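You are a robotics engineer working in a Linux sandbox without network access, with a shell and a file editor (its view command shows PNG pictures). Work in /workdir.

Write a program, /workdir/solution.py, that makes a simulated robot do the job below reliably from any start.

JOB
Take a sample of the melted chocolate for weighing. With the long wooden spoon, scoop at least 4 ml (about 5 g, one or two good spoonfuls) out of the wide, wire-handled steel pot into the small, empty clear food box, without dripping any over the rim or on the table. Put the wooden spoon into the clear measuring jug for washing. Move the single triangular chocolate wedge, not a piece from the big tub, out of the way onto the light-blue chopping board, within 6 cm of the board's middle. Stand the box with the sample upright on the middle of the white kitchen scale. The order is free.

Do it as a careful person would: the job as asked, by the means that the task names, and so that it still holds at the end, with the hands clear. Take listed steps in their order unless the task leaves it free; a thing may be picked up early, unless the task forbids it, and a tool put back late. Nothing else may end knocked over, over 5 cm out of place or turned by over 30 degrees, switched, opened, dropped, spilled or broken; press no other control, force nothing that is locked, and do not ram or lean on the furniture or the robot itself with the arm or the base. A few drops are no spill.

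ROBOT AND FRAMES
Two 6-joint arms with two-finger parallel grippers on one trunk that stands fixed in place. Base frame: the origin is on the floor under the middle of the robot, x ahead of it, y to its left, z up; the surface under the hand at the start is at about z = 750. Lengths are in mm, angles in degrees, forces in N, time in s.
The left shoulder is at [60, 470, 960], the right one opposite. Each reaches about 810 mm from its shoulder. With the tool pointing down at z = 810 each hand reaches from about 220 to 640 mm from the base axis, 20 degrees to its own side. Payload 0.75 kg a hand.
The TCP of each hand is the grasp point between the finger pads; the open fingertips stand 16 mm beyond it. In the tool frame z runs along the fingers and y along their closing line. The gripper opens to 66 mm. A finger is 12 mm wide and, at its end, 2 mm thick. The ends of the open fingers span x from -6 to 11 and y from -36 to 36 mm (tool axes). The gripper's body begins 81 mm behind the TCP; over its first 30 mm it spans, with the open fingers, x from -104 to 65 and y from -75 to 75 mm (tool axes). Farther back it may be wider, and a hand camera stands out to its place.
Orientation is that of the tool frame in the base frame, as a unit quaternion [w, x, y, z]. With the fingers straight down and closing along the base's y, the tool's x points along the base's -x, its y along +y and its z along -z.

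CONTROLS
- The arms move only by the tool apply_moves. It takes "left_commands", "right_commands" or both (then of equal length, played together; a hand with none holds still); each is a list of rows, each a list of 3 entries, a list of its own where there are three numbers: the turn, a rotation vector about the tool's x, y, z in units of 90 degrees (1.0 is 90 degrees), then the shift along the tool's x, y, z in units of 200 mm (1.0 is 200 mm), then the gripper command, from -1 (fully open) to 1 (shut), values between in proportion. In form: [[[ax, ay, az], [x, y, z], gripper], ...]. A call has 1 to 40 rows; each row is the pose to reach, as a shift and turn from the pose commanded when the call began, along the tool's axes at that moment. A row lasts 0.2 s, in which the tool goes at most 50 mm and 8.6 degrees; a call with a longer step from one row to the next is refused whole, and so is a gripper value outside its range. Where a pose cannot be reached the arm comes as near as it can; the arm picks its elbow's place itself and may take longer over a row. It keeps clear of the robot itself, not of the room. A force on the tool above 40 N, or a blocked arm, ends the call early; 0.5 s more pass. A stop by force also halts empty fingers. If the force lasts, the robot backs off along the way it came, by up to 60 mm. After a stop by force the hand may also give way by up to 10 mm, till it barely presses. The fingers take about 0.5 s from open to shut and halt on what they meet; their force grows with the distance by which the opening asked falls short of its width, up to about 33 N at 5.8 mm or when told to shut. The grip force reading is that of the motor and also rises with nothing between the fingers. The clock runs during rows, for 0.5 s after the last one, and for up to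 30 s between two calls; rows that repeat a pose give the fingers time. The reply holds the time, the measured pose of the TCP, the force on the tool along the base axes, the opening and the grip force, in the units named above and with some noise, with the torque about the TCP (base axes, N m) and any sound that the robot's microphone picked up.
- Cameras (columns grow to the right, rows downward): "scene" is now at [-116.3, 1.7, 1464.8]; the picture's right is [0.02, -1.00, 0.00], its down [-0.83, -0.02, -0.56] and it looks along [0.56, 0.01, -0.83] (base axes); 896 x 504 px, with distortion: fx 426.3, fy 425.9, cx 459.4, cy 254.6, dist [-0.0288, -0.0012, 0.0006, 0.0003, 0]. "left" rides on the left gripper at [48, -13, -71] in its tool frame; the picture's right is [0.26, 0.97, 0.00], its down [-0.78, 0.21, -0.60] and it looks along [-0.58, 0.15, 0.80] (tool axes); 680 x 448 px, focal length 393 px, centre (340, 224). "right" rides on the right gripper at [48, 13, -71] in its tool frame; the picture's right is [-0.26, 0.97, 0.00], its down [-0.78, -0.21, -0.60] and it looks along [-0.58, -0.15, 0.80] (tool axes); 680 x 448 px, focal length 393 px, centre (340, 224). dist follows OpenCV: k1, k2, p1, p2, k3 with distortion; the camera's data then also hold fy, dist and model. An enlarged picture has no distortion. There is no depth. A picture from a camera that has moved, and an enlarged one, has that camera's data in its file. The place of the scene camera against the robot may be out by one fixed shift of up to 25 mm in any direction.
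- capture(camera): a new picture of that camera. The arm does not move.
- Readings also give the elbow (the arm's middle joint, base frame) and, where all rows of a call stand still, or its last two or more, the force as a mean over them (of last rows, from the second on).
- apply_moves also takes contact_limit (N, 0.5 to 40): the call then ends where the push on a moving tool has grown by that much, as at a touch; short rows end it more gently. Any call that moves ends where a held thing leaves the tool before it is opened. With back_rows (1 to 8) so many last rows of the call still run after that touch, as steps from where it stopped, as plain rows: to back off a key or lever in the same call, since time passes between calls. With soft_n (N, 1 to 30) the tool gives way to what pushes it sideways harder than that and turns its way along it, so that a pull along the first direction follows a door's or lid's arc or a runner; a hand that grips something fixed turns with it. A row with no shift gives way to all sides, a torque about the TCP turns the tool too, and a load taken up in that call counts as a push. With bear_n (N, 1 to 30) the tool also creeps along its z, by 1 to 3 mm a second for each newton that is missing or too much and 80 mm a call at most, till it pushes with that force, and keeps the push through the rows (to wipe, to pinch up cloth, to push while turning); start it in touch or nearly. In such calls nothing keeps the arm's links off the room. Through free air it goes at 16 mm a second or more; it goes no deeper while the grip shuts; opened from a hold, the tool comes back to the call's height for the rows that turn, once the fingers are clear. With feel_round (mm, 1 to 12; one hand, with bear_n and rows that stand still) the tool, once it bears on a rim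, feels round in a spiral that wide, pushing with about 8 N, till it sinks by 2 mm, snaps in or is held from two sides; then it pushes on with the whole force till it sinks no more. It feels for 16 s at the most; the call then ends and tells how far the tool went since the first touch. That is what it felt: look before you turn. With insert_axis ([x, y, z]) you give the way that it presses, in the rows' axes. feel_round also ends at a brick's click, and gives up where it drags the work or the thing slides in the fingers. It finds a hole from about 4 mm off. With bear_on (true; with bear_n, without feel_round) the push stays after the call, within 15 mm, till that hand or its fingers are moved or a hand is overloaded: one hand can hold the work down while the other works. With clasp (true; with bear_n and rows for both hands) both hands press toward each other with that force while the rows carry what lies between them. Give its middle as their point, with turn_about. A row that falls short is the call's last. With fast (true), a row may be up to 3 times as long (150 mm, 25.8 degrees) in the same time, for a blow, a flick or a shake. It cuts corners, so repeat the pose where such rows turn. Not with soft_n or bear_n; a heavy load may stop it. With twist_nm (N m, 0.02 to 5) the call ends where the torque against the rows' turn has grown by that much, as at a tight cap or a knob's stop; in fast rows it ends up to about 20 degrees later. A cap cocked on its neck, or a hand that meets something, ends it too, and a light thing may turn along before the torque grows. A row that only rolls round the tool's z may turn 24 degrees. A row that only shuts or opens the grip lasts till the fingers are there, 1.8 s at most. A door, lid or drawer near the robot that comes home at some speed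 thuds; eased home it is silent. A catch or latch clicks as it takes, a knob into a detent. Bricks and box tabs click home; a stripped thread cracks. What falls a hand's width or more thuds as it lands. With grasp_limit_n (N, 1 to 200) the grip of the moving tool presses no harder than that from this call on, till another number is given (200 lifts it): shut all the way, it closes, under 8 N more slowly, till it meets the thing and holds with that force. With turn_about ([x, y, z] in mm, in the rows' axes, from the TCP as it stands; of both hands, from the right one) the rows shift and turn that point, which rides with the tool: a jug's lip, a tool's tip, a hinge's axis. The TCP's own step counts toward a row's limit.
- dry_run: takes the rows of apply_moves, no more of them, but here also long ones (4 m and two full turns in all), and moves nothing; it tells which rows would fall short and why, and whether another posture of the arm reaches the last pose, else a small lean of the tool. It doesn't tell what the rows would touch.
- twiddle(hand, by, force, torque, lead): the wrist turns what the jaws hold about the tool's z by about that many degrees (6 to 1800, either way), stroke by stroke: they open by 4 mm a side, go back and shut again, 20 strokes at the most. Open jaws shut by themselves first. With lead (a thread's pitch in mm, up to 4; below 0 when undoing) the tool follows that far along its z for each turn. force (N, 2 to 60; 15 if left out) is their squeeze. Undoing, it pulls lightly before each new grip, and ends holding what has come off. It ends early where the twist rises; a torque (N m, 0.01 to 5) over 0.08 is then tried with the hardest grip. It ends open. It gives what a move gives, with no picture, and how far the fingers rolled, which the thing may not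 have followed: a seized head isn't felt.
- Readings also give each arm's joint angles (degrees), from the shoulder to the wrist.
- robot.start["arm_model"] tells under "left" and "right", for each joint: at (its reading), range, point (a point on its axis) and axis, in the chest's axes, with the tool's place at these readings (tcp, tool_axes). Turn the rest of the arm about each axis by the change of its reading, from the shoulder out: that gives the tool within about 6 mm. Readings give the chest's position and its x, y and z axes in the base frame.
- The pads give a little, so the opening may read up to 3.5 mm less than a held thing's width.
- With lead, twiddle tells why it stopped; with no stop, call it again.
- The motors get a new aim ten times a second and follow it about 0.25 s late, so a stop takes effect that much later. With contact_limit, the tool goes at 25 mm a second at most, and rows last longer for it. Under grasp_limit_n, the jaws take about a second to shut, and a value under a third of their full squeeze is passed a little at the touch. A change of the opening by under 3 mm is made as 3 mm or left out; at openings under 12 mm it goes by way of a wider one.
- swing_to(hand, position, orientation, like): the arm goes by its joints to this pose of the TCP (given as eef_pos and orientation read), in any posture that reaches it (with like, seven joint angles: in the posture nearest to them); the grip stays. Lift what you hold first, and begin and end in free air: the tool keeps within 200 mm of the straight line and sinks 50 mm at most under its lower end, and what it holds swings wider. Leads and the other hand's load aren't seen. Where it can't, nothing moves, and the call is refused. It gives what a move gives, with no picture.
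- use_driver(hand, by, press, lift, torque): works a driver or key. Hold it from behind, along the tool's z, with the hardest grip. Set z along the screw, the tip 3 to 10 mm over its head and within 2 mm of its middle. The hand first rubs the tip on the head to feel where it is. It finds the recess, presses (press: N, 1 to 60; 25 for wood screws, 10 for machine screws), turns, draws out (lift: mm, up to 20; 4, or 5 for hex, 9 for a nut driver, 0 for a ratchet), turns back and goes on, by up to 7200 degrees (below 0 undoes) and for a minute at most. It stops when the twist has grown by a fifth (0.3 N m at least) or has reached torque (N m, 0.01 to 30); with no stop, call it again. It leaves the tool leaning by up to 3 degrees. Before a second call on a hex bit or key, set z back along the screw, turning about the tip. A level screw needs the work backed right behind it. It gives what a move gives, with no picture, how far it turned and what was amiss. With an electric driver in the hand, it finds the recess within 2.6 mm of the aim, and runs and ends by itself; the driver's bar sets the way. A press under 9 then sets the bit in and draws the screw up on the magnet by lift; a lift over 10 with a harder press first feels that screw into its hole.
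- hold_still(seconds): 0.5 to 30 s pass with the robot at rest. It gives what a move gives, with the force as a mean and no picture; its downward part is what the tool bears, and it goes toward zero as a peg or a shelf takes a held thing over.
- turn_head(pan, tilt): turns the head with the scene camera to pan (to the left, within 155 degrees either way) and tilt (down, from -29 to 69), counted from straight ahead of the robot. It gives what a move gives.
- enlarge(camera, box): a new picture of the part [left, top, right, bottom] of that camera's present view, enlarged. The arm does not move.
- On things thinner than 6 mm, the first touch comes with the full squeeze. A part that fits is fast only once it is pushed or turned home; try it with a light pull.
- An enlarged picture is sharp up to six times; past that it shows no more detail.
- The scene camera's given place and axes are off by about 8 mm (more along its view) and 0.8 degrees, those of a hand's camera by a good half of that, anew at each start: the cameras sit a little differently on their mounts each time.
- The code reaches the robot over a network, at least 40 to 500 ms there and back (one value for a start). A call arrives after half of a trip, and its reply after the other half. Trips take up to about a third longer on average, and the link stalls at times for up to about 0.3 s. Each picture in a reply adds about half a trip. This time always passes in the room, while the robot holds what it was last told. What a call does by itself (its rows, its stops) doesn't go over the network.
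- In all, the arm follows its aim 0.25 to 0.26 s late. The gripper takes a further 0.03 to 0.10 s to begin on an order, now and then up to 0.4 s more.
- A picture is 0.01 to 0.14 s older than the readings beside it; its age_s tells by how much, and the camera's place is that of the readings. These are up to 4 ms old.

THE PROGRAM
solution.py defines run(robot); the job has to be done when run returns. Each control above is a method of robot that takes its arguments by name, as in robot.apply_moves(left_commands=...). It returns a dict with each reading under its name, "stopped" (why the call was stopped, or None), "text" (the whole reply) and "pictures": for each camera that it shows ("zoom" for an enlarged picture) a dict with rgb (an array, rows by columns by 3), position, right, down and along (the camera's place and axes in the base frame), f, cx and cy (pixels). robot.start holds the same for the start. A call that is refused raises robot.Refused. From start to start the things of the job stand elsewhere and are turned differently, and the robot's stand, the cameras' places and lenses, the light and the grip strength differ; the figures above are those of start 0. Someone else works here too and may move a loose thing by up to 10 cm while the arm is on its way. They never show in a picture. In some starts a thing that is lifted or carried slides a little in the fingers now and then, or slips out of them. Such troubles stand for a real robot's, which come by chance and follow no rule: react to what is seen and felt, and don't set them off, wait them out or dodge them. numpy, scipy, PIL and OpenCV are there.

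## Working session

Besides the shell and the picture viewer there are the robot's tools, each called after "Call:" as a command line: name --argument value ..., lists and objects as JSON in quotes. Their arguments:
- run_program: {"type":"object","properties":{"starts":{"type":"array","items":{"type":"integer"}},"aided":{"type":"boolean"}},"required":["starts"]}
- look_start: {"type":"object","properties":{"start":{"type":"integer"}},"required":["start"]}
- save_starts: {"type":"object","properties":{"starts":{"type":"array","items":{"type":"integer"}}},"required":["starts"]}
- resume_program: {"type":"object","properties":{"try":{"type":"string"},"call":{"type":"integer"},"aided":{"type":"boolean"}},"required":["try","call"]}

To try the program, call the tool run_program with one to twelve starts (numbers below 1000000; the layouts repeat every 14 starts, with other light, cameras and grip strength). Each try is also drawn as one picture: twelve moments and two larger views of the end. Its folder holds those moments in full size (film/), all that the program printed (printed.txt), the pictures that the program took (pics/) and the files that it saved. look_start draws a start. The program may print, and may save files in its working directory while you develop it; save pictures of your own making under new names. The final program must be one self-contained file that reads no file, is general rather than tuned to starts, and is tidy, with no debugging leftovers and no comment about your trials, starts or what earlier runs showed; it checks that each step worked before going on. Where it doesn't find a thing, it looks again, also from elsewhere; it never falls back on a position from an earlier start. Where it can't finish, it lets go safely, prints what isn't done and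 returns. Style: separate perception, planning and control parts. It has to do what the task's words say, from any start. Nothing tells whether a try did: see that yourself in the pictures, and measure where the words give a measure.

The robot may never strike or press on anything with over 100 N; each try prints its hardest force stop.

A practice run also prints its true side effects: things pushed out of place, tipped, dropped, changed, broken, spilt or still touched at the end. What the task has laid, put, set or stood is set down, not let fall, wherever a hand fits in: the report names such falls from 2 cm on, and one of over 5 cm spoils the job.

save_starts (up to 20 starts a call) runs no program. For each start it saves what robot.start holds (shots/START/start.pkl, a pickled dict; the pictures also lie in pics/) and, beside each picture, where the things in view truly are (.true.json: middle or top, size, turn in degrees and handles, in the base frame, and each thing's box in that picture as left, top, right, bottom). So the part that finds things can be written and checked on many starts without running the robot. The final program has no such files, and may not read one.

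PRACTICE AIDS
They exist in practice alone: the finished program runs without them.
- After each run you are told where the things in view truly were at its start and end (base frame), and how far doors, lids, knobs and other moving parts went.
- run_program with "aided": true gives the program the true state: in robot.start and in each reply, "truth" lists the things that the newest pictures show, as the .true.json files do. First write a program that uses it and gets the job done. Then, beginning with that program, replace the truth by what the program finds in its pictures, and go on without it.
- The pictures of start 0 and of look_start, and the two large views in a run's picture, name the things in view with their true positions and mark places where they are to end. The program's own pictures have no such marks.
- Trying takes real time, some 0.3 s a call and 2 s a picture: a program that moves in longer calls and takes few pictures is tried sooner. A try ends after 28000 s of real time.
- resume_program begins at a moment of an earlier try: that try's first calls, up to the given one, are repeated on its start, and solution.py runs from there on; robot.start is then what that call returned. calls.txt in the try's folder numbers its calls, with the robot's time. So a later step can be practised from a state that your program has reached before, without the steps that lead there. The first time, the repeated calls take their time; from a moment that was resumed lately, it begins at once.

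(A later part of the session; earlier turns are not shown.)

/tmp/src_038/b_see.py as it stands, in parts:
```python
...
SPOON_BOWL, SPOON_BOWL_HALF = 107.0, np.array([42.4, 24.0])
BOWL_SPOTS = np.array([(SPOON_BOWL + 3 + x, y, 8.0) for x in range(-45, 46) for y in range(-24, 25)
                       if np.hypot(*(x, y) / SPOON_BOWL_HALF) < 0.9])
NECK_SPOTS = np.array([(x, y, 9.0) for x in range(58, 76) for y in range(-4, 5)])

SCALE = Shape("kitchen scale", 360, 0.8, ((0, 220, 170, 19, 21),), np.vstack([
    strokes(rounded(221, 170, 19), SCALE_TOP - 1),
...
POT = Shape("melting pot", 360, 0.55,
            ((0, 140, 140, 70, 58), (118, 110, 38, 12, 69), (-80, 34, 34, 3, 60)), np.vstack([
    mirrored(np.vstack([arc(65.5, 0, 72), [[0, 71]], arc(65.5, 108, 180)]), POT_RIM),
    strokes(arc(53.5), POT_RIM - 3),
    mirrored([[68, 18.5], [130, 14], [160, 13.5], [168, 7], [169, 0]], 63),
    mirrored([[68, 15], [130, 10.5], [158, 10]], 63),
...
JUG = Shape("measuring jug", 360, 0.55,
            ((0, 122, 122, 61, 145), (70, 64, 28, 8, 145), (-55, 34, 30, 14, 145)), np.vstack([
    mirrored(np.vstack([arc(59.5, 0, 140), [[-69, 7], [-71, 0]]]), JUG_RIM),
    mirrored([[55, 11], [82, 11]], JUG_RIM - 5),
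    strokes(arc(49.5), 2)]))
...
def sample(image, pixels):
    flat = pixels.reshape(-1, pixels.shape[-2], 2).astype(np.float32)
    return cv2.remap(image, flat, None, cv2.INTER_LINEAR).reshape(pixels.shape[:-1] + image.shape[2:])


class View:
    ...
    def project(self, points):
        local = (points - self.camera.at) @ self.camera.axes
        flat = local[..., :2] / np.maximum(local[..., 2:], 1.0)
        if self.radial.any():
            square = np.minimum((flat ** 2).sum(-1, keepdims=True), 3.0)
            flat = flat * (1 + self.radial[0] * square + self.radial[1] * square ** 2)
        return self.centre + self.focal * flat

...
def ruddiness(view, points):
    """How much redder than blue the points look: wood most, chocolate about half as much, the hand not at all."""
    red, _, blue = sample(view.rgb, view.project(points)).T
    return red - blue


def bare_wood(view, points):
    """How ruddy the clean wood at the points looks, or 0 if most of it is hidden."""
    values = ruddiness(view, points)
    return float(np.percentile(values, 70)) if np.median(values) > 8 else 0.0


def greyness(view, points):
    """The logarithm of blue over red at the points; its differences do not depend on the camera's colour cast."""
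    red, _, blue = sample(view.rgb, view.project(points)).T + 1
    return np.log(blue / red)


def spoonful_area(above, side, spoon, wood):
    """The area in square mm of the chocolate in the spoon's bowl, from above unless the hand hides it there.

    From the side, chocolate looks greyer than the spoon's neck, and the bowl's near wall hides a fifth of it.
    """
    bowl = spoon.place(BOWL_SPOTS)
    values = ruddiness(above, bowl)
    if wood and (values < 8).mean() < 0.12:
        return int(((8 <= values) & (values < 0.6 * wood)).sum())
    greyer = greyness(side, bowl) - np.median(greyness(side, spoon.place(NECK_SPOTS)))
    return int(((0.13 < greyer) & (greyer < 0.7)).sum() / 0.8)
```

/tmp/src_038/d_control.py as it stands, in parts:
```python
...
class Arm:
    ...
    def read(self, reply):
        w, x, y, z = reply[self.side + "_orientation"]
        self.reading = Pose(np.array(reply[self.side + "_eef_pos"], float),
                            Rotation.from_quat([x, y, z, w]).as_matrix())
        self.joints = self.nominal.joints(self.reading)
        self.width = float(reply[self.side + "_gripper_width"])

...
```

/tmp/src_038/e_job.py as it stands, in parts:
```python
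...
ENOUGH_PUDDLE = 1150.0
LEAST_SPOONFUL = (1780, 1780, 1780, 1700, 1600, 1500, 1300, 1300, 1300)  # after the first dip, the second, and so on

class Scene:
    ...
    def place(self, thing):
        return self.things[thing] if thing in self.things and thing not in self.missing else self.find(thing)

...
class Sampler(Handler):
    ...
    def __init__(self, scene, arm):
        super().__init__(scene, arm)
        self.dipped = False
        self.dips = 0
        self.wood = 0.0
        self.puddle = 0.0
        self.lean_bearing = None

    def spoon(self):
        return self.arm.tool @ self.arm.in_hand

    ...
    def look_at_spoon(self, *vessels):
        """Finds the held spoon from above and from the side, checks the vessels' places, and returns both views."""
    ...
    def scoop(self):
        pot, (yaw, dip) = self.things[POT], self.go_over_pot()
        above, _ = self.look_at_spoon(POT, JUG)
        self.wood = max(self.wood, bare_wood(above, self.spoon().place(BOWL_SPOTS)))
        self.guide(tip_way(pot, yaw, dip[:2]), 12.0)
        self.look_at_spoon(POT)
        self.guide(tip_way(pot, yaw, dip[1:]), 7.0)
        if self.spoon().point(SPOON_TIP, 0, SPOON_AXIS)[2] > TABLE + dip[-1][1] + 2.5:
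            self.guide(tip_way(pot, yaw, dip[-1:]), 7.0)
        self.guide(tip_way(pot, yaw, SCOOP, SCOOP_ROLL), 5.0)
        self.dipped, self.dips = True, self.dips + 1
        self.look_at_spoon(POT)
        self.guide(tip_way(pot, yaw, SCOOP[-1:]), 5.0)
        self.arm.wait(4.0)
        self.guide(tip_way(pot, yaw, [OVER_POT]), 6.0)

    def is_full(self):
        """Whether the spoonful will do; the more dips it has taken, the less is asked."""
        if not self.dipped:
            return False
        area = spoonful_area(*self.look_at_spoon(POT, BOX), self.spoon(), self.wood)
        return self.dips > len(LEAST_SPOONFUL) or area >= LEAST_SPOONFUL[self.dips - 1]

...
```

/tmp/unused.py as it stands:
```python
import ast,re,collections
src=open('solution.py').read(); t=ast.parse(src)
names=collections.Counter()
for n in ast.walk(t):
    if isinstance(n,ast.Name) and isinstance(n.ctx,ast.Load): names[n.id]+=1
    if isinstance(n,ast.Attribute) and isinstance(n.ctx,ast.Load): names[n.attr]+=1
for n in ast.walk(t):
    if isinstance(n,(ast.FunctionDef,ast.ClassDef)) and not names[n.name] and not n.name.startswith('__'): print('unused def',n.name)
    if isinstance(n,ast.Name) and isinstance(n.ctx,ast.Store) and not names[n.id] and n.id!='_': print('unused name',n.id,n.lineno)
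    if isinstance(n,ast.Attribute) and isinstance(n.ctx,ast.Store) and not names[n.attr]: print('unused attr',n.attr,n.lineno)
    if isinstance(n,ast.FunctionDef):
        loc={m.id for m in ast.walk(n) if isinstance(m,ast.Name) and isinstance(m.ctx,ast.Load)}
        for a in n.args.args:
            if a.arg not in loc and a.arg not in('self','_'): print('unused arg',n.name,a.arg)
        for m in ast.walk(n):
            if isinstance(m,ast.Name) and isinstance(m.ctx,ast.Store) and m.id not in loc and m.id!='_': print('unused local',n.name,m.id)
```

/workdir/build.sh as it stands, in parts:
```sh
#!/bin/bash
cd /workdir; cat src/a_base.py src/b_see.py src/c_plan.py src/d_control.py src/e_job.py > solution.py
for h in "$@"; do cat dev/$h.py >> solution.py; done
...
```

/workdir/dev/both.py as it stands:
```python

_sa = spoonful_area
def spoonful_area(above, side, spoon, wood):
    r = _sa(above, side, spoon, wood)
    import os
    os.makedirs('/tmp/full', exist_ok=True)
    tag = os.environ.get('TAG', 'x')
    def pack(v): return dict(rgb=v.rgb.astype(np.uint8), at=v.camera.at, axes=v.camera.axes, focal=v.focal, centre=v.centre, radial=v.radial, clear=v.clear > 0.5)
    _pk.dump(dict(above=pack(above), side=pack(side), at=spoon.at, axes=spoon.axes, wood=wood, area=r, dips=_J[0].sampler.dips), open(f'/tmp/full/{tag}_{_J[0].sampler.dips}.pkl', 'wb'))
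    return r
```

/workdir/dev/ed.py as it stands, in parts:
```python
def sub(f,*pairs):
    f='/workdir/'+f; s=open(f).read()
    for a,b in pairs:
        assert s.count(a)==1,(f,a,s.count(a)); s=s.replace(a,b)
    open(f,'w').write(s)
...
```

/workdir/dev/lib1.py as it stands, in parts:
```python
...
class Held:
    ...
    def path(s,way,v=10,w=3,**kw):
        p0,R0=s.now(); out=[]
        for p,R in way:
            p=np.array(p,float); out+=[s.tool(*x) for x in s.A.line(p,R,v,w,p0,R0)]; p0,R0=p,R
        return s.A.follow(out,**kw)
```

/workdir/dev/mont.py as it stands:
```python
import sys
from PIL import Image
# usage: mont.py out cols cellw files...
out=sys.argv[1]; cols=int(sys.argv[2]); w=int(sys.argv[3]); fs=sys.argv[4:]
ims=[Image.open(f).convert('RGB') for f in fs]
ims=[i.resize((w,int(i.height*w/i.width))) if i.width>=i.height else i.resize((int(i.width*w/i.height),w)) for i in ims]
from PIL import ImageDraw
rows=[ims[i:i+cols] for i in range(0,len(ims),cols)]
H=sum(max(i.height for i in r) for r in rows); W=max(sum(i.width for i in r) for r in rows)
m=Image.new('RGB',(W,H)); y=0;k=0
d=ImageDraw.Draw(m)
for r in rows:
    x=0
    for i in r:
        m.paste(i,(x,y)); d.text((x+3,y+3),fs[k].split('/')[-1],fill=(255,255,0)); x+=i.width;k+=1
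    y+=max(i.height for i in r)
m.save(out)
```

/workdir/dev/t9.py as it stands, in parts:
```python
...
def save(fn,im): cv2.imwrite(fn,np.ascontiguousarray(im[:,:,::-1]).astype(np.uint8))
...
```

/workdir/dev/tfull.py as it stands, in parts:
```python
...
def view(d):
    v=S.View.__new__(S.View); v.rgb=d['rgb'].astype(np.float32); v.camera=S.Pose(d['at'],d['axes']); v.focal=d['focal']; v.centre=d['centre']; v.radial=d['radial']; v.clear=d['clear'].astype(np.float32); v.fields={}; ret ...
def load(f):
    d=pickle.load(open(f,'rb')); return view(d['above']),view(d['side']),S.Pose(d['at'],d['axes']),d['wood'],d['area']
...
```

View /tmp/m.png

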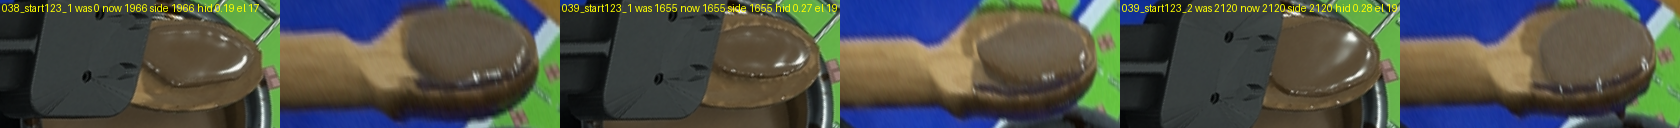

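```bash
cd /workdir && python3 - <<'E'
exec(open('/workdir/dev/ed.py').read())
s=open('/workdir/src/b_see.py').read()
i=s.index('def bare_wood(')
s=s[:i]+'''def greyness(view, points):
    """The logarithm of blue over red at the points; its differences do not depend on the camera's colour cast."""
    red, _, blue = sample(view.rgb, view.project(points)).T + 1
    return np.log(blue / red)


def spoonful_area(above, side, spoon):
    """The area in square mm of the chocolate in the spoon's bowl, by the view that shows less of it.

    From the side, chocolate looks greyer than the spoon's neck, and the bowl's near wall hides a fifth of it.
    From above, it looks less ruddy than the bowl's wetted rim; what the hand hides there is taken from the side.
    """
    bowl = spoon.place(BOWL_SPOTS)
    greyer = greyness(side, bowl) - np.median(greyness(side, spoon.place(NECK_SPOTS)))
    from_side = ((0.13 < greyer) & (greyer < 0.7)) / 0.8
    values, front = ruddiness(above, bowl), ruddiness(above, spoon.place(FRONT_SPOTS))
    rim = np.percentile(np.r_[front[front > HAND_RUDDINESS], HAND_RUDDINESS], 93)
    from_above = np.where(values > HAND_RUDDINESS, values < 0.9 * rim, from_side)
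    return float(min(from_side.sum(), from_above.sum()))


'''
open('/workdir/src/b_see.py','w').write(s)
sub('src/b_see.py',('''NECK_SPOTS = np.array(''','''FRONT_SPOTS = np.array([(SPOON_BOWL + x, y, 9.0) for x in range(3, 46) for y in range(-26, 27)
                        if np.hypot(*(x, y) / SPOON_BOWL_HALF) < 1.05])
NECK_SPOTS = np.array('''),
('''for x in range(58, 76) for y in range(-4, 5)])
''','''for x in range(58, 76) for y in range(-4, 5)])
HAND_RUDDINESS = 8.0
'''))
sub('src/e_job.py',('''        self.wood = 0.0
''',''),
('''        above, _ = self.look_at_spoon(POT, JUG)
        self.wood = max(self.wood, bare_wood(above, self.spoon().place(BOWL_SPOTS)))
''','''        self.look_at_spoon(POT, JUG)
'''),
('''self.spoon(), self.wood)''','''self.spoon())'''),
('(1780, 1780, 1780, 1700, 1600, 1500, 1300, 1300, 1300)','(1780, 1780, 1750, 1700, 1650, 1600, 1550, 1450, 1300)'))
sub('dev/both.py',('def spoonful_area(above, side, spoon, wood):\n    r = _sa(above, side, spoon, wood)','def spoonful_area(above, side, spoon):\n    r = _sa(above, side, spoon); wood = 1'))
E
./build.sh && python3 /tmp/unused.py; cat > dev/tfull2.py <<'E'
import sys,glob; sys.path.insert(0,'/workdir/dev')
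from tfull import *
rows=[]
for f in sorted(sum((glob.glob(a) for a in sys.argv[1:]),[])):
    a,s,sp,wood,area=load(f); r=S.spoonful_area(a,s,sp)
    x,y=np.meshgrid(np.arange(50,160,.55),np.arange(-28,28,.55)); pts=sp.place(np.dstack([x,y,np.full(x.shape,8.0)]))
    im=Image.fromarray(np.hstack([S.sample(v.rgb,v.project(pts)).clip(0,255).astype(np.uint8) for v in (a,s)])); ImageDraw.Draw(im).text((2,2),f"{f.split('/')[-1][:-4]}  {r:.0f}",fill=(255,255,0)); rows.append((r,np.array(im)))
rows=[i for _,i in sorted(rows,key=lambda p:p[0])]
while len(rows)%4: rows.append(rows[0]*0)
Image.fromarray(np.vstack([np.hstack(rows[i:i+4]) for i in range(0,len(rows),4)])).save('/tmp/m.png')
E
python3 dev/tfull2.py '/tmp/full/03*'
```

```text
(no output)
```

View /tmp/m.png

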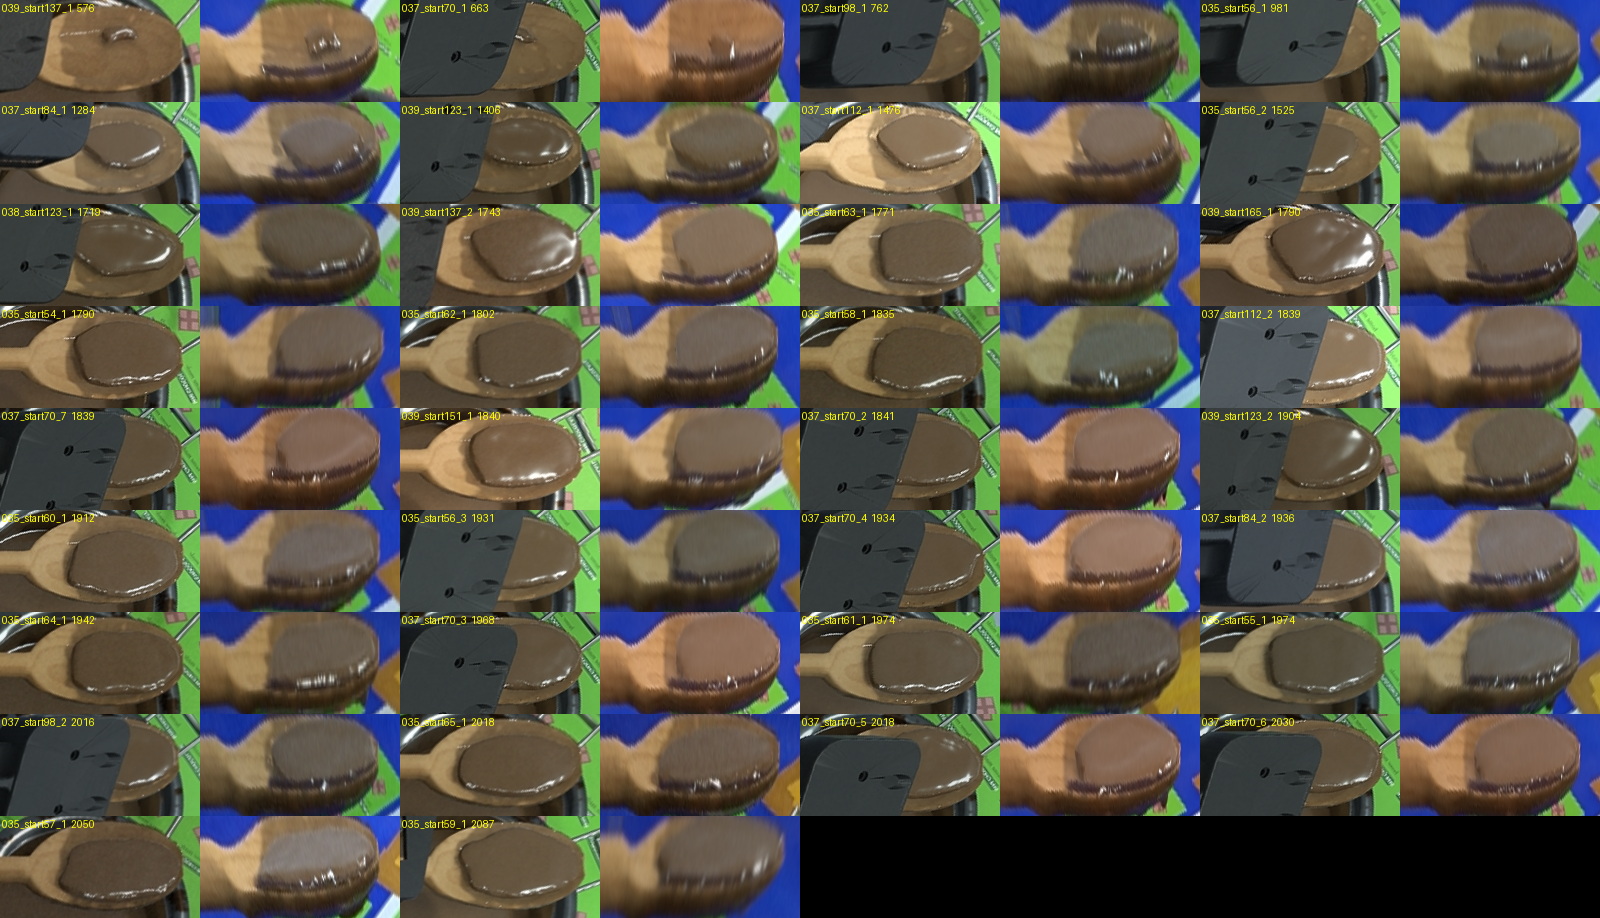

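```bash
cd /workdir && python3 - <<'E'
exec(open('/workdir/dev/ed.py').read())
sub('src/e_job.py',('(1780, 1780, 1750, 1700, 1650, 1600, 1550, 1450, 1300)','(1750, 1750, 1720, 1700, 1650, 1600, 1550, 1450, 1300)'))
E
./build.sh && python3 /tmp/unused.py; awk 'length>120{print FILENAME":"FNR}' solution.py; cp solution.py /tmp/solution_plain_040.py; rm -rf /tmp/src_040; cp -r src /tmp/src_040; diff /tmp/solution_plain_038.py solution.py
```

```text
184a185,186
> FRONT_SPOTS = np.array([(SPOON_BOWL + x, y, 9.0) for x in range(3, 46) for y in range(-26, 27)
>                         if np.hypot(*(x, y) / SPOON_BOWL_HALF) < 1.05])
185a188
> HAND_RUDDINESS = 8.0
693,698d695
< def bare_wood(view, points):
<     """How ruddy the clean wood at the points looks, or 0 if most of it is hidden."""
<     values = ruddiness(view, points)
<     return float(np.percentile(values, 70)) if np.median(values) > 8 else 0.0
< 
< 
705,706c702,703
< def spoonful_area(above, side, spoon, wood):
<     """The area in square mm of the chocolate in the spoon's bowl, from above unless the hand hides it there.
---
> def spoonful_area(above, side, spoon):
>     """The area in square mm of the chocolate in the spoon's bowl, by the view that shows less of it.
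708a706
>     From above, it looks less ruddy than the bowl's wetted rim; what the hand hides there is taken from the side.
711,713d708
<     values = ruddiness(above, bowl)
<     if wood and (values < 8).mean() < 0.12:
<         return int(((8 <= values) & (values < 0.6 * wood)).sum())
715c710,714
<     return int(((0.13 < greyer) & (greyer < 0.7)).sum() / 0.8)
---
>     from_side = ((0.13 < greyer) & (greyer < 0.7)) / 0.8
>     values, front = ruddiness(above, bowl), ruddiness(above, spoon.place(FRONT_SPOTS))
>     rim = np.percentile(np.r_[front[front > HAND_RUDDINESS], HAND_RUDDINESS], 93)
>     from_above = np.where(values > HAND_RUDDINESS, values < 0.9 * rim, from_side)
>     return float(min(from_side.sum(), from_above.sum()))
1439c1438
< LEAST_SPOONFUL = (1780, 1780, 1780, 1700, 1600, 1500, 1300, 1300, 1300)  # after the first dip, the second, and so on
---
> LEAST_SPOONFUL = (1750, 1750, 1720, 1700, 1650, 1600, 1550, 1450, 1300)  # after the first dip, the second, and so on
1744d1742
<         self.wood = 0.0
1809,1810c1807
<         above, _ = self.look_at_spoon(POT, JUG)
<         self.wood = max(self.wood, bare_wood(above, self.spoon().place(BOWL_SPOTS)))
---
>         self.look_at_spoon(POT, JUG)
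1827c1824
<         area = spoonful_area(*self.look_at_spoon(POT, BOX), self.spoon(), self.wood)
---
>         area = spoonful_area(*self.look_at_spoon(POT, BOX), self.spoon())
```

Call:
run_program --starts '[201,202,203,204,205,206,207,208,209,210,211,212]' --aided false

```text
start 201: the program ran to its end; ended at 225 s after 127 calls; force stops 0; side effects: none; picture: runs/040_start201/film.png
truly, at the start (base frame, mm): wooden spoon middle [431.0, -148.0, 758.0], turned 0.0 degrees; melting pot middle [435.0, -27.0, 784.0], turned -96.0 degrees; food box middle [380.0, 120.0, 780.0], turned 0.0 degrees; measuring jug middle [416.0, -288.0, 822.0], turned -177.0 degrees; chocolate wedge middle [381.0, 293.0, 779.0], turned -90.0 degrees; chopping board top [607.0, 213.0, 758.0], turned -93.0 degrees; kitchen scale pan top [378.0, 300.0, 768.0], turned -90.0 degrees; kitchen scale middle [360.0, 300.0, 759.0], turned -90.0 degrees; kitchen scale tare button middle [274.0, 245.0, 769.0], slid to -0.0 (shut 0.0, open 2.0); chopping board middle [608.0, 225.0, 754.0], turned -93.0 degrees; gas knob middle [669.0, 193.0, 798.0], turned to 0.0 degrees (shut 0.0, open 170.0); cartridge lever middle [669.0, 137.0, 784.0], slid to 34.0 (shut 0.0, open 34.0)
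truly, at the end (base frame, mm): wooden spoon middle [447.0, -322.0, 879.0], turned 111.0 degrees; melting pot middle [435.0, -27.0, 784.0], turned -96.0 degrees; food box middle [377.0, 291.0, 798.0], turned 0.0 degrees; measuring jug middle [416.0, -288.0, 822.0], turned -177.0 degrees; chocolate wedge middle [605.0, 219.0, 769.0], turned 31.0 degrees; chopping board top [607.0, 213.0, 758.0], turned -93.0 degrees; kitchen scale pan top [378.0, 300.0, 768.0], turned -90.0 degrees; kitchen scale middle [360.0, 300.0, 759.0], turned -90.0 degrees; kitchen scale tare button middle [274.0, 245.0, 769.0], slid to -0.0 (shut 0.0, open 2.0); filled mould middle [589.0, 525.0, 753.0], turned 2.0 degrees
truly, parts that move: kitchen scale tare button slides from 0 (shut) to 2 (open) mm: -0 at the start, -0 to -0 on the way, -0 at the end; gas knob turns from 0 (shut) to 170 (open) degrees: 0 at the start, 0 to 0 on the way, 0 at the end; cartridge lever slides from 0 (shut) to 34 (open) mm: 34 at the start, 34 to 34 on the way, 34 at the end; cartridge cover turns from 0 (shut) to 100 (open) degrees: -0 at the start, -0 to -0 on the way, -0 at the end; dial turns from 0 (shut) to 355 (open) degrees: 0 at the start, 0 to 0 on the way, 0 at the end
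The job is done.

start 202: the program ran to its end; ended at 239 s after 123 calls; force stops 0; side effects: none; picture: runs/040_start202/film.png
truly, at the start (base frame, mm): wooden spoon middle [258.0, -163.0, 758.0], turned -98.0 degrees; melting pot middle [479.0, -50.0, 784.0], turned 90.0 degrees; food box middle [390.0, 107.0, 780.0], turned 176.0 degrees; measuring jug middle [425.0, -280.0, 822.0], turned 0.0 degrees; chocolate wedge middle [381.0, 293.0, 779.0], turned -90.0 degrees; chopping board top [607.0, 213.0, 758.0], turned -93.0 degrees; kitchen scale pan top [378.0, 300.0, 768.0], turned -90.0 degrees; kitchen scale tare button middle [274.0, 245.0, 769.0], slid to -0.0 (shut 0.0, open 2.0); kitchen scale middle [360.0, 300.0, 759.0], turned -90.0 degrees
truly, at the end (base frame, mm): wooden spoon middle [426.0, -315.0, 879.0], turned 111.0 degrees; melting pot middle [479.0, -50.0, 784.0], turned 90.0 degrees; food box middle [383.0, 304.0, 798.0], turned 180.0 degrees; measuring jug middle [425.0, -280.0, 822.0], turned 0.0 degrees; chocolate wedge middle [602.0, 218.0, 769.0], turned 30.0 degrees; chopping board top [607.0, 213.0, 758.0], turned -93.0 degrees; kitchen scale pan top [378.0, 300.0, 768.0], turned -90.0 degrees; kitchen scale middle [360.0, 300.0, 759.0], turned -90.0 degrees; kitchen scale tare button middle [274.0, 245.0, 769.0], slid to -0.0 (shut 0.0, open 2.0); filled mould middle [589.0, 525.0, 753.0], turned 2.0 degrees
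truly, parts that move: kitchen scale tare button slides from 0 (shut) to 2 (open) mm: -0 at the start, -0 to -0 on the way, -0 at the end; gas knob turns from 0 (shut) to 170 (open) degrees: 0 at the start, 0 to 0 on the way, 0 at the end; cartridge lever slides from 0 (shut) to 34 (open) mm: 34 at the start, 34 to 34 on the way, 34 at the end; cartridge cover turns from 0 (shut) to 100 (open) degrees: -0 at the start, -0 to -0 on the way, -0 at the end; dial turns from 0 (shut) to 355 (open) degrees: 0 at the start, 0 to 0 on the way, 0 at the end
The job is done.

start 203: the program ran to its end; ended at 237 s after 124 calls; force stops 0; side effects: none; picture: runs/040_start203/film.png
truly, at the start (base frame, mm): wooden spoon middle [292.0, -181.0, 758.0], turned -88.0 degrees; melting pot middle [479.0, -50.0, 784.0], turned 90.0 degrees; food box middle [384.0, 112.0, 780.0], turned 165.0 degrees; measuring jug middle [425.0, -280.0, 822.0], turned 0.0 degrees; chocolate wedge middle [381.0, 293.0, 779.0], turned -90.0 degrees; chopping board top [607.0, 213.0, 758.0], turned -93.0 degrees; kitchen scale pan top [378.0, 300.0, 768.0], turned -90.0 degrees; kitchen scale middle [360.0, 300.0, 759.0], turned -90.0 degrees; kitchen scale tare button middle [274.0, 245.0, 769.0], slid to -0.0 (shut 0.0, open 2.0); chopping board middle [608.0, 225.0, 754.0], turned -93.0 degrees; gas knob middle [669.0, 193.0, 798.0], turned to 0.0 degrees (shut 0.0, open 170.0); cartridge lever middle [669.0, 137.0, 784.0], slid to 34.0 (shut 0.0, open 34.0)
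truly, at the end (base frame, mm): wooden spoon middle [383.0, -252.0, 879.0], turned -51.0 degrees; melting pot middle [479.0, -50.0, 784.0], turned 90.0 degrees; food box middle [379.0, 300.0, 798.0], turned -180.0 degrees; measuring jug middle [425.0, -280.0, 822.0], turned 0.0 degrees; chocolate wedge middle [599.0, 223.0, 769.0], turned 29.0 degrees; chopping board top [607.0, 213.0, 758.0], turned -93.0 degrees; kitchen scale pan top [378.0, 300.0, 768.0], turned -90.0 degrees; kitchen scale middle [360.0, 300.0, 759.0], turned -90.0 degrees; kitchen scale tare button middle [274.0, 245.0, 769.0], slid to -0.0 (shut 0.0, open 2.0); filled mould middle [589.0, 525.0, 753.0], turned 2.0 degrees
truly, parts that move: kitchen scale tare button slides from 0 (shut) to 2 (open) mm: -0 at the start, -0 to -0 on the way, -0 at the end; gas knob turns from 0 (shut) to 170 (open) degrees: 0 at the start, 0 to 0 on the way, 0 at the end; cartridge lever slides from 0 (shut) to 34 (open) mm: 34 at the start, 34 to 34 on the way, 34 at the end; cartridge cover turns from 0 (shut) to 100 (open) degrees: -0 at the start, -0 to -0 on the way, -0 at the end
The job is done.

start 204: the program ran to its end; ended at 253 s after 128 calls; force stops 0; side effects: none; picture: runs/040_start204/film.png
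truly, at the start (base frame, mm): wooden spoon middle [420.0, -180.0, 758.0], turned 0.0 degrees; melting pot middle [529.0, -50.0, 784.0], turned 90.0 degrees; food box middle [397.0, 98.0, 780.0], turned 3.0 degrees; measuring jug middle [415.0, -290.0, 822.0], turned 172.0 degrees; chocolate wedge middle [431.0, 293.0, 779.0], turned -90.0 degrees; chopping board top [657.0, 213.0, 758.0], turned -93.0 degrees; kitchen scale pan top [428.0, 300.0, 768.0], turned -90.0 degrees; kitchen scale tare button middle [324.0, 245.0, 769.0], slid to -0.0 (shut 0.0, open 2.0); kitchen scale middle [410.0, 300.0, 759.0], turned -90.0 degrees
truly, at the end (base frame, mm): wooden spoon middle [437.0, -329.0, 879.0], turned 102.0 degrees; melting pot middle [529.0, -50.0, 784.0], turned 90.0 degrees; food box middle [426.0, 292.0, 798.0], turned 1.0 degrees; measuring jug middle [415.0, -290.0, 822.0], turned 172.0 degrees; chocolate wedge middle [639.0, 220.0, 769.0], turned 95.0 degrees; chopping board top [655.0, 213.0, 758.0], turned -94.0 degrees; kitchen scale pan top [428.0, 300.0, 768.0], turned -90.0 degrees; kitchen scale middle [410.0, 300.0, 759.0], turned -90.0 degrees; kitchen scale tare button middle [324.0, 245.0, 769.0], slid to -0.0 (shut 0.0, open 2.0)
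truly, parts that move: kitchen scale tare button slides from 0 (shut) to 2 (open) mm: -0 at the start, -0 to -0 on the way, -0 at the end; gas knob turns from 0 (shut) to 170 (open) degrees: 0 at the start, 0 to 0 on the way, 0 at the end; cartridge lever slides from 0 (shut) to 34 (open) mm: 34 at the start, 34 to 34 on the way, 34 at the end; cartridge cover turns from 0 (shut) to 100 (open) degrees: -0 at the start, -0 to -0 on the way, -0 at the end
The job is done.

start 205: the program ran to its end; ended at 245 s after 132 calls; force stops 0; side effects: none; picture: runs/040_start205/film.png
truly, at the start (base frame, mm): wooden spoon middle [420.0, -180.0, 758.0], turned 0.0 degrees; melting pot middle [469.0, -63.0, 784.0], turned -90.0 degrees; food box middle [335.0, 82.0, 780.0], turned 2.0 degrees; measuring jug middle [475.0, -280.0, 822.0], turned 0.0 degrees; chocolate wedge middle [431.0, 293.0, 779.0], turned -90.0 degrees; chopping board top [657.0, 213.0, 758.0], turned -93.0 degrees; kitchen scale pan top [428.0, 300.0, 768.0], turned -90.0 degrees; kitchen scale tare button middle [324.0, 245.0, 769.0], slid to -0.0 (shut 0.0, open 2.0); kitchen scale middle [410.0, 300.0, 759.0], turned -90.0 degrees
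truly, at the end (base frame, mm): wooden spoon middle [479.0, -312.0, 879.0], turned 119.0 degrees; melting pot middle [469.0, -63.0, 784.0], turned -90.0 degrees; food box middle [425.0, 291.0, 798.0], turned 1.0 degrees; measuring jug middle [475.0, -280.0, 822.0], turned 0.0 degrees; chocolate wedge middle [646.0, 223.0, 769.0], turned 92.0 degrees; chopping board top [657.0, 213.0, 758.0], turned -93.0 degrees; kitchen scale pan top [428.0, 300.0, 768.0], turned -90.0 degrees; kitchen scale middle [410.0, 300.0, 759.0], turned -90.0 degrees; kitchen scale tare button middle [324.0, 245.0, 769.0], slid to -0.0 (shut 0.0, open 2.0)
truly, parts that move: kitchen scale tare button slides from 0 (shut) to 2 (open) mm: -0 at the start, -0 to -0 on the way, -0 at the end; gas knob turns from 0 (shut) to 170 (open) degrees: 0 at the start, 0 to 0 on the way, 0 at the end; cartridge lever slides from 0 (shut) to 34 (open) mm: 34 at the start, 34 to 34 on the way, 34 at the end; cartridge cover turns from 0 (shut) to 100 (open) degrees: -0 at the start, -0 to -0 on the way, -0 at the end; dial turns from 0 (shut) to 355 (open) degrees: 0 at the start, 0 to 0 on the way, 0 at the end
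The job is done.

start 206: the program ran to its end; ended at 286 s after 156 calls; force stops 0; side effects: none; picture: runs/040_start206/film.png
truly, at the start (base frame, mm): wooden spoon middle [370.0, -180.0, 758.0], turned 0.0 degrees; melting pot middle [473.0, -38.0, 785.0], turned -102.0 degrees; food box middle [324.0, 119.0, 780.0], turned 175.0 degrees; measuring jug middle [457.0, -293.0, 822.0], turned -5.0 degrees; chocolate wedge middle [381.0, 293.0, 779.0], turned -90.0 degrees; chopping board top [607.0, 213.0, 758.0], turned -93.0 degrees; kitchen scale pan top [378.0, 300.0, 768.0], turned -90.0 degrees; kitchen scale tare button middle [274.0, 245.0, 769.0], slid to -0.0 (shut 0.0, open 2.0); kitchen scale middle [360.0, 300.0, 759.0], turned -90.0 degrees
truly, at the end (base frame, mm): wooden spoon middle [427.0, -327.0, 879.0], turned 70.0 degrees; melting pot middle [473.0, -38.0, 785.0], turned -102.0 degrees; food box middle [383.0, 301.0, 798.0], turned 179.0 degrees; measuring jug middle [456.0, -293.0, 822.0], turned -5.0 degrees; chocolate wedge middle [598.0, 222.0, 769.0], turned 30.0 degrees; chopping board top [605.0, 214.0, 758.0], turned -93.0 degrees; kitchen scale pan top [378.0, 300.0, 768.0], turned -90.0 degrees; kitchen scale middle [360.0, 300.0, 759.0], turned -90.0 degrees; kitchen scale tare button middle [274.0, 245.0, 769.0], slid to -0.0 (shut 0.0, open 2.0); filled mould middle [589.0, 525.0, 753.0], turned 2.0 degrees
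truly, parts that move: kitchen scale tare button slides from 0 (shut) to 2 (open) mm: -0 at the start, -0 to -0 on the way, -0 at the end; gas knob turns from 0 (shut) to 170 (open) degrees: 0 at the start, 0 to 0 on the way, 0 at the end; cartridge lever slides from 0 (shut) to 34 (open) mm: 34 at the start, 34 to 34 on the way, 34 at the end; cartridge cover turns from 0 (shut) to 100 (open) degrees: -0 at the start, -0 to -0 on the way, -0 at the end
The job is done.

start 207: the program ran to its end; ended at 230 s after 124 calls; force stops 0; side effects: none; picture: runs/040_start207/film.png
truly, at the start (base frame, mm): wooden spoon middle [370.0, -180.0, 758.0], turned 0.0 degrees; melting pot middle [386.0, -25.0, 784.0], turned -85.0 degrees; food box middle [361.0, 132.0, 780.0], turned -14.0 degrees; measuring jug middle [349.0, -295.0, 822.0], turned 9.0 degrees; chocolate wedge middle [381.0, 293.0, 779.0], turned -90.0 degrees; chopping board top [607.0, 213.0, 758.0], turned -93.0 degrees; kitchen scale pan top [378.0, 300.0, 768.0], turned -90.0 degrees; kitchen scale tare button middle [274.0, 245.0, 769.0], slid to -0.0 (shut 0.0, open 2.0); kitchen scale middle [360.0, 300.0, 759.0], turned -90.0 degrees
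truly, at the end (base frame, mm): wooden spoon middle [342.0, -335.0, 879.0], turned 99.0 degrees; melting pot middle [386.0, -25.0, 784.0], turned -85.0 degrees; food box middle [381.0, 304.0, 798.0], turned -1.0 degrees; measuring jug middle [349.0, -295.0, 822.0], turned 9.0 degrees; chocolate wedge middle [605.0, 220.0, 769.0], turned 29.0 degrees; chopping board top [607.0, 213.0, 758.0], turned -93.0 degrees; kitchen scale pan top [378.0, 300.0, 768.0], turned -90.0 degrees; kitchen scale middle [360.0, 300.0, 759.0], turned -90.0 degrees; kitchen scale tare button middle [274.0, 245.0, 769.0], slid to -0.0 (shut 0.0, open 2.0); filled mould middle [589.0, 525.0, 753.0], turned 2.0 degrees
truly, parts that move: kitchen scale tare button slides from 0 (shut) to 2 (open) mm: -0 at the start, -0 to -0 on the way, -0 at the end; gas knob turns from 0 (shut) to 170 (open) degrees: 0 at the start, 0 to 0 on the way, 0 at the end; cartridge lever slides from 0 (shut) to 34 (open) mm: 34 at the start, 34 to 34 on the way, 34 at the end; cartridge cover turns from 0 (shut) to 100 (open) degrees: -0 at the start, -0 to -0 on the way, -0 at the end
The job is done.

start 208: the program ran to its end; ended at 258 s after 128 calls; force stops 0; side effects: none; picture: runs/040_start208/film.png
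truly, at the start (base frame, mm): wooden spoon middle [275.0, -132.0, 758.0], turned -95.0 degrees; melting pot middle [479.0, -50.0, 784.0], turned 90.0 degrees; food box middle [365.0, 130.0, 780.0], turned 17.0 degrees; measuring jug middle [420.0, -241.0, 822.0], turned -89.0 degrees; chocolate wedge middle [381.0, 293.0, 779.0], turned -90.0 degrees; chopping board top [607.0, 213.0, 758.0], turned -93.0 degrees; kitchen scale pan top [378.0, 300.0, 768.0], turned -90.0 degrees; kitchen scale tare button middle [274.0, 245.0, 769.0], slid to -0.0 (shut 0.0, open 2.0); kitchen scale middle [360.0, 300.0, 759.0], turned -90.0 degrees
truly, at the end (base frame, mm): wooden spoon middle [448.0, -252.0, 879.0], turned 139.0 degrees; melting pot middle [479.0, -50.0, 784.0], turned 90.0 degrees; food box middle [381.0, 289.0, 798.0], turned 1.0 degrees; measuring jug middle [420.0, -241.0, 822.0], turned -89.0 degrees; chocolate wedge middle [601.0, 215.0, 769.0], turned 31.0 degrees; chopping board top [607.0, 213.0, 758.0], turned -93.0 degrees; kitchen scale pan top [378.0, 300.0, 768.0], turned -90.0 degrees; kitchen scale middle [360.0, 300.0, 759.0], turned -90.0 degrees; kitchen scale tare button middle [274.0, 245.0, 769.0], slid to -0.0 (shut 0.0, open 2.0); filled mould middle [589.0, 525.0, 753.0], turned 2.0 degrees
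truly, parts that move: kitchen scale tare button slides from 0 (shut) to 2 (open) mm: -0 at the start, -0 to -0 on the way, -0 at the end; gas knob turns from 0 (shut) to 170 (open) degrees: 0 at the start, 0 to 0 on the way, 0 at the end; cartridge lever slides from 0 (shut) to 34 (open) mm: 34 at the start, 34 to 34 on the way, 34 at the end; cartridge cover turns from 0 (shut) to 100 (open) degrees: -0 at the start, -0 to -0 on the way, -0 at the end
The job is done.

start 209: the program ran to its end; ended at 238 s after 125 calls; force stops 0; side effects: none; picture: runs/040_start209/film.png
truly, at the start (base frame, mm): wooden spoon middle [403.0, -165.0, 758.0], turned 1.0 degrees; melting pot middle [529.0, -50.0, 784.0], turned 90.0 degrees; food box middle [352.0, 137.0, 780.0], turned -167.0 degrees; measuring jug middle [475.0, -280.0, 822.0], turned 0.0 degrees; chocolate wedge middle [431.0, 293.0, 779.0], turned -90.0 degrees; chopping board top [657.0, 213.0, 758.0], turned -93.0 degrees; kitchen scale pan top [428.0, 300.0, 768.0], turned -90.0 degrees; kitchen scale tare button middle [324.0, 245.0, 769.0], slid to -0.0 (shut 0.0, open 2.0); kitchen scale middle [410.0, 300.0, 759.0], turned -90.0 degrees
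truly, at the end (base frame, mm): wooden spoon middle [475.0, -315.0, 879.0], turned 112.0 degrees; melting pot middle [529.0, -50.0, 784.0], turned 90.0 degrees; food box middle [426.0, 291.0, 798.0], turned -180.0 degrees; measuring jug middle [475.0, -280.0, 822.0], turned 0.0 degrees; chocolate wedge middle [646.0, 224.0, 769.0], turned 91.0 degrees; chopping board top [657.0, 213.0, 758.0], turned -93.0 degrees; kitchen scale pan top [428.0, 300.0, 768.0], turned -90.0 degrees; kitchen scale middle [410.0, 300.0, 759.0], turned -90.0 degrees; kitchen scale tare button middle [324.0, 245.0, 769.0], slid to -0.0 (shut 0.0, open 2.0)
truly, parts that move: kitchen scale tare button slides from 0 (shut) to 2 (open) mm: -0 at the start, -0 to -0 on the way, -0 at the end; gas knob turns from 0 (shut) to 170 (open) degrees: 0 at the start, 0 to 0 on the way, 0 at the end; cartridge lever slides from 0 (shut) to 34 (open) mm: 34 at the start, 34 to 34 on the way, 34 at the end; cartridge cover turns from 0 (shut) to 100 (open) degrees: -0 at the start, -0 to -0 on the way, -0 at the end; dial turns from 0 (shut) to 355 (open) degrees: 0 at the start, 0 to 0 on the way, 0 at the end
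The job is done.

start 210: the program ran to its end; ended at 280 s after 143 calls; force stops 0; side effects: none; picture: runs/040_start210/film.png
truly, at the start (base frame, mm): wooden spoon middle [370.0, -230.0, 758.0], turned 0.0 degrees; melting pot middle [399.0, -84.0, 784.0], turned -91.0 degrees; food box middle [350.0, 72.0, 780.0], turned 175.0 degrees; measuring jug middle [366.0, -355.0, 822.0], turned 0.0 degrees; chocolate wedge middle [381.0, 243.0, 779.0], turned -90.0 degrees; chopping board top [607.0, 163.0, 758.0], turned -93.0 degrees; kitchen scale pan top [378.0, 250.0, 768.0], turned -90.0 degrees; kitchen scale tare button middle [274.0, 195.0, 769.0], slid to -0.0 (shut 0.0, open 2.0); kitchen scale middle [360.0, 250.0, 759.0], turned -90.0 degrees
truly, at the end (base frame, mm): wooden spoon middle [336.0, -391.0, 879.0], turned 70.0 degrees; melting pot middle [399.0, -84.0, 784.0], turned -91.0 degrees; food box middle [387.0, 254.0, 798.0], turned -179.0 degrees; measuring jug middle [366.0, -355.0, 822.0], turned 0.0 degrees; chocolate wedge middle [598.0, 157.0, 769.0], turned -88.0 degrees; chopping board top [607.0, 163.0, 758.0], turned -93.0 degrees; kitchen scale pan top [378.0, 250.0, 768.0], turned -90.0 degrees; kitchen scale middle [360.0, 250.0, 759.0], turned -90.0 degrees; kitchen scale tare button middle [274.0, 195.0, 769.0], slid to -0.0 (shut 0.0, open 2.0); filled mould middle [589.0, 475.0, 753.0], turned 2.0 degrees
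truly, parts that move: kitchen scale tare button slides from 0 (shut) to 2 (open) mm: -0 at the start, -0 to -0 on the way, -0 at the end; gas knob turns from 0 (shut) to 170 (open) degrees: 0 at the start, 0 to 0 on the way, 0 at the end; cartridge lever slides from 0 (shut) to 34 (open) mm: 34 at the start, 34 to 34 on the way, 34 at the end; cartridge cover turns from 0 (shut) to 100 (open) degrees: -0 at the start, -0 to -0 on the way, -0 at the end
The job is done.

start 211: the program ran to its end; ended at 246 s after 129 calls; force stops 0; side effects: none; picture: runs/040_start211/film.png
truly, at the start (base frame, mm): wooden spoon middle [420.0, -180.0, 758.0], turned 0.0 degrees; melting pot middle [529.0, -50.0, 784.0], turned 90.0 degrees; food box middle [461.0, 125.0, 780.0], turned -174.0 degrees; measuring jug middle [475.0, -280.0, 822.0], turned 0.0 degrees; chocolate wedge middle [431.0, 293.0, 779.0], turned -90.0 degrees; chopping board top [657.0, 213.0, 758.0], turned -93.0 degrees; kitchen scale pan top [428.0, 300.0, 768.0], turned -90.0 degrees; kitchen scale tare button middle [324.0, 245.0, 769.0], slid to -0.0 (shut 0.0, open 2.0); kitchen scale middle [410.0, 300.0, 759.0], turned -90.0 degrees
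truly, at the end (base frame, mm): wooden spoon middle [476.0, -315.0, 879.0], turned 109.0 degrees; melting pot middle [529.0, -50.0, 784.0], turned 90.0 degrees; food box middle [427.0, 301.0, 798.0], turned 179.0 degrees; measuring jug middle [475.0, -280.0, 822.0], turned 0.0 degrees; chocolate wedge middle [641.0, 224.0, 769.0], turned 93.0 degrees; chopping board top [657.0, 213.0, 758.0], turned -93.0 degrees; kitchen scale pan top [428.0, 300.0, 768.0], turned -90.0 degrees; kitchen scale middle [410.0, 300.0, 759.0], turned -90.0 degrees; kitchen scale tare button middle [324.0, 245.0, 769.0], slid to -0.0 (shut 0.0, open 2.0)
truly, parts that move: kitchen scale tare button slides from 0 (shut) to 2 (open) mm: -0 at the start, -0 to -0 on the way, -0 at the end; gas knob turns from 0 (shut) to 170 (open) degrees: 0 at the start, 0 to 0 on the way, 0 at the end; cartridge lever slides from 0 (shut) to 34 (open) mm: 34 at the start, 34 to 34 on the way, 34 at the end; cartridge cover turns from 0 (shut) to 100 (open) degrees: -0 at the start, -0 to -0 on the way, -0 at the end; dial turns from 0 (shut) to 355 (open) degrees: 0 at the start, 0 to 0 on the way, 0 at the end
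The job is done.

start 212: the program ran to its end; ended at 244 s after 129 calls; force stops 0; side effects: none; picture: runs/040_start212/film.png
truly, at the start (base frame, mm): wooden spoon middle [370.0, -180.0, 758.0], turned 0.0 degrees; melting pot middle [479.0, -50.0, 784.0], turned 90.0 degrees; food box middle [306.0, 94.0, 780.0], turned 2.0 degrees; measuring jug middle [425.0, -280.0, 822.0], turned 0.0 degrees; chocolate wedge middle [381.0, 293.0, 779.0], turned -90.0 degrees; chopping board top [607.0, 213.0, 758.0], turned -93.0 degrees; kitchen scale pan top [378.0, 300.0, 768.0], turned -90.0 degrees; kitchen scale middle [360.0, 300.0, 759.0], turned -90.0 degrees; kitchen scale tare button middle [274.0, 245.0, 769.0], slid to -0.0 (shut 0.0, open 2.0); chopping board middle [608.0, 225.0, 754.0], turned -93.0 degrees; gas knob middle [669.0, 193.0, 798.0], turned to 0.0 degrees (shut 0.0, open 170.0); cartridge lever middle [669.0, 137.0, 784.0], slid to 34.0 (shut 0.0, open 34.0)
truly, at the end (base frame, mm): wooden spoon middle [426.0, -315.0, 879.0], turned 111.0 degrees; melting pot middle [479.0, -50.0, 784.0], turned 90.0 degrees; food box middle [378.0, 296.0, 798.0], turned 0.0 degrees; measuring jug middle [425.0, -280.0, 822.0], turned 0.0 degrees; chocolate wedge middle [600.0, 225.0, 769.0], turned 30.0 degrees; chopping board top [607.0, 213.0, 758.0], turned -93.0 degrees; kitchen scale pan top [378.0, 300.0, 768.0], turned -90.0 degrees; kitchen scale middle [360.0, 300.0, 759.0], turned -90.0 degrees; kitchen scale tare button middle [274.0, 245.0, 769.0], slid to -0.0 (shut 0.0, open 2.0); filled mould middle [589.0, 525.0, 753.0], turned 2.0 degrees
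truly, parts that move: kitchen scale tare button slides from 0 (shut) to 2 (open) mm: -0 at the start, -0 to -0 on the way, -0 at the end; gas knob turns from 0 (shut) to 170 (open) degrees: 0 at the start, 0 to 0 on the way, 0 at the end; cartridge lever slides from 0 (shut) to 34 (open) mm: 34 at the start, 34 to 34 on the way, 34 at the end; cartridge cover turns from 0 (shut) to 100 (open) degrees: -0 at the start, -0 to -0 on the way, -0 at the end; dial turns from 0 (shut) to 355 (open) degrees: 0 at the start, 0 to 0 on the way, 0 at the end
The job is done.
```

```bash
cd /workdir && cmp solution.py /tmp/solution_plain_040.py && echo same && cat dev/scales.sh && dev/scales.sh runs/040_start* ; ls -la /tmp/m.png
```

```text
same
#!/bin/bash
# montage of the last picture of each run
fs=""; for d in "$@"; do f=$(ls $d/pics/*.png | sort | tail -1); cp $f /tmp/sc_$(basename $d).png; fs="$fs /tmp/sc_$(basename $d).png"; done
python3 /workdir/dev/mont.py /tmp/m.png 4 380 $fs
-rw-r--r-- 1 agent agent 1250215 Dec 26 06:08 /tmp/m.png
```

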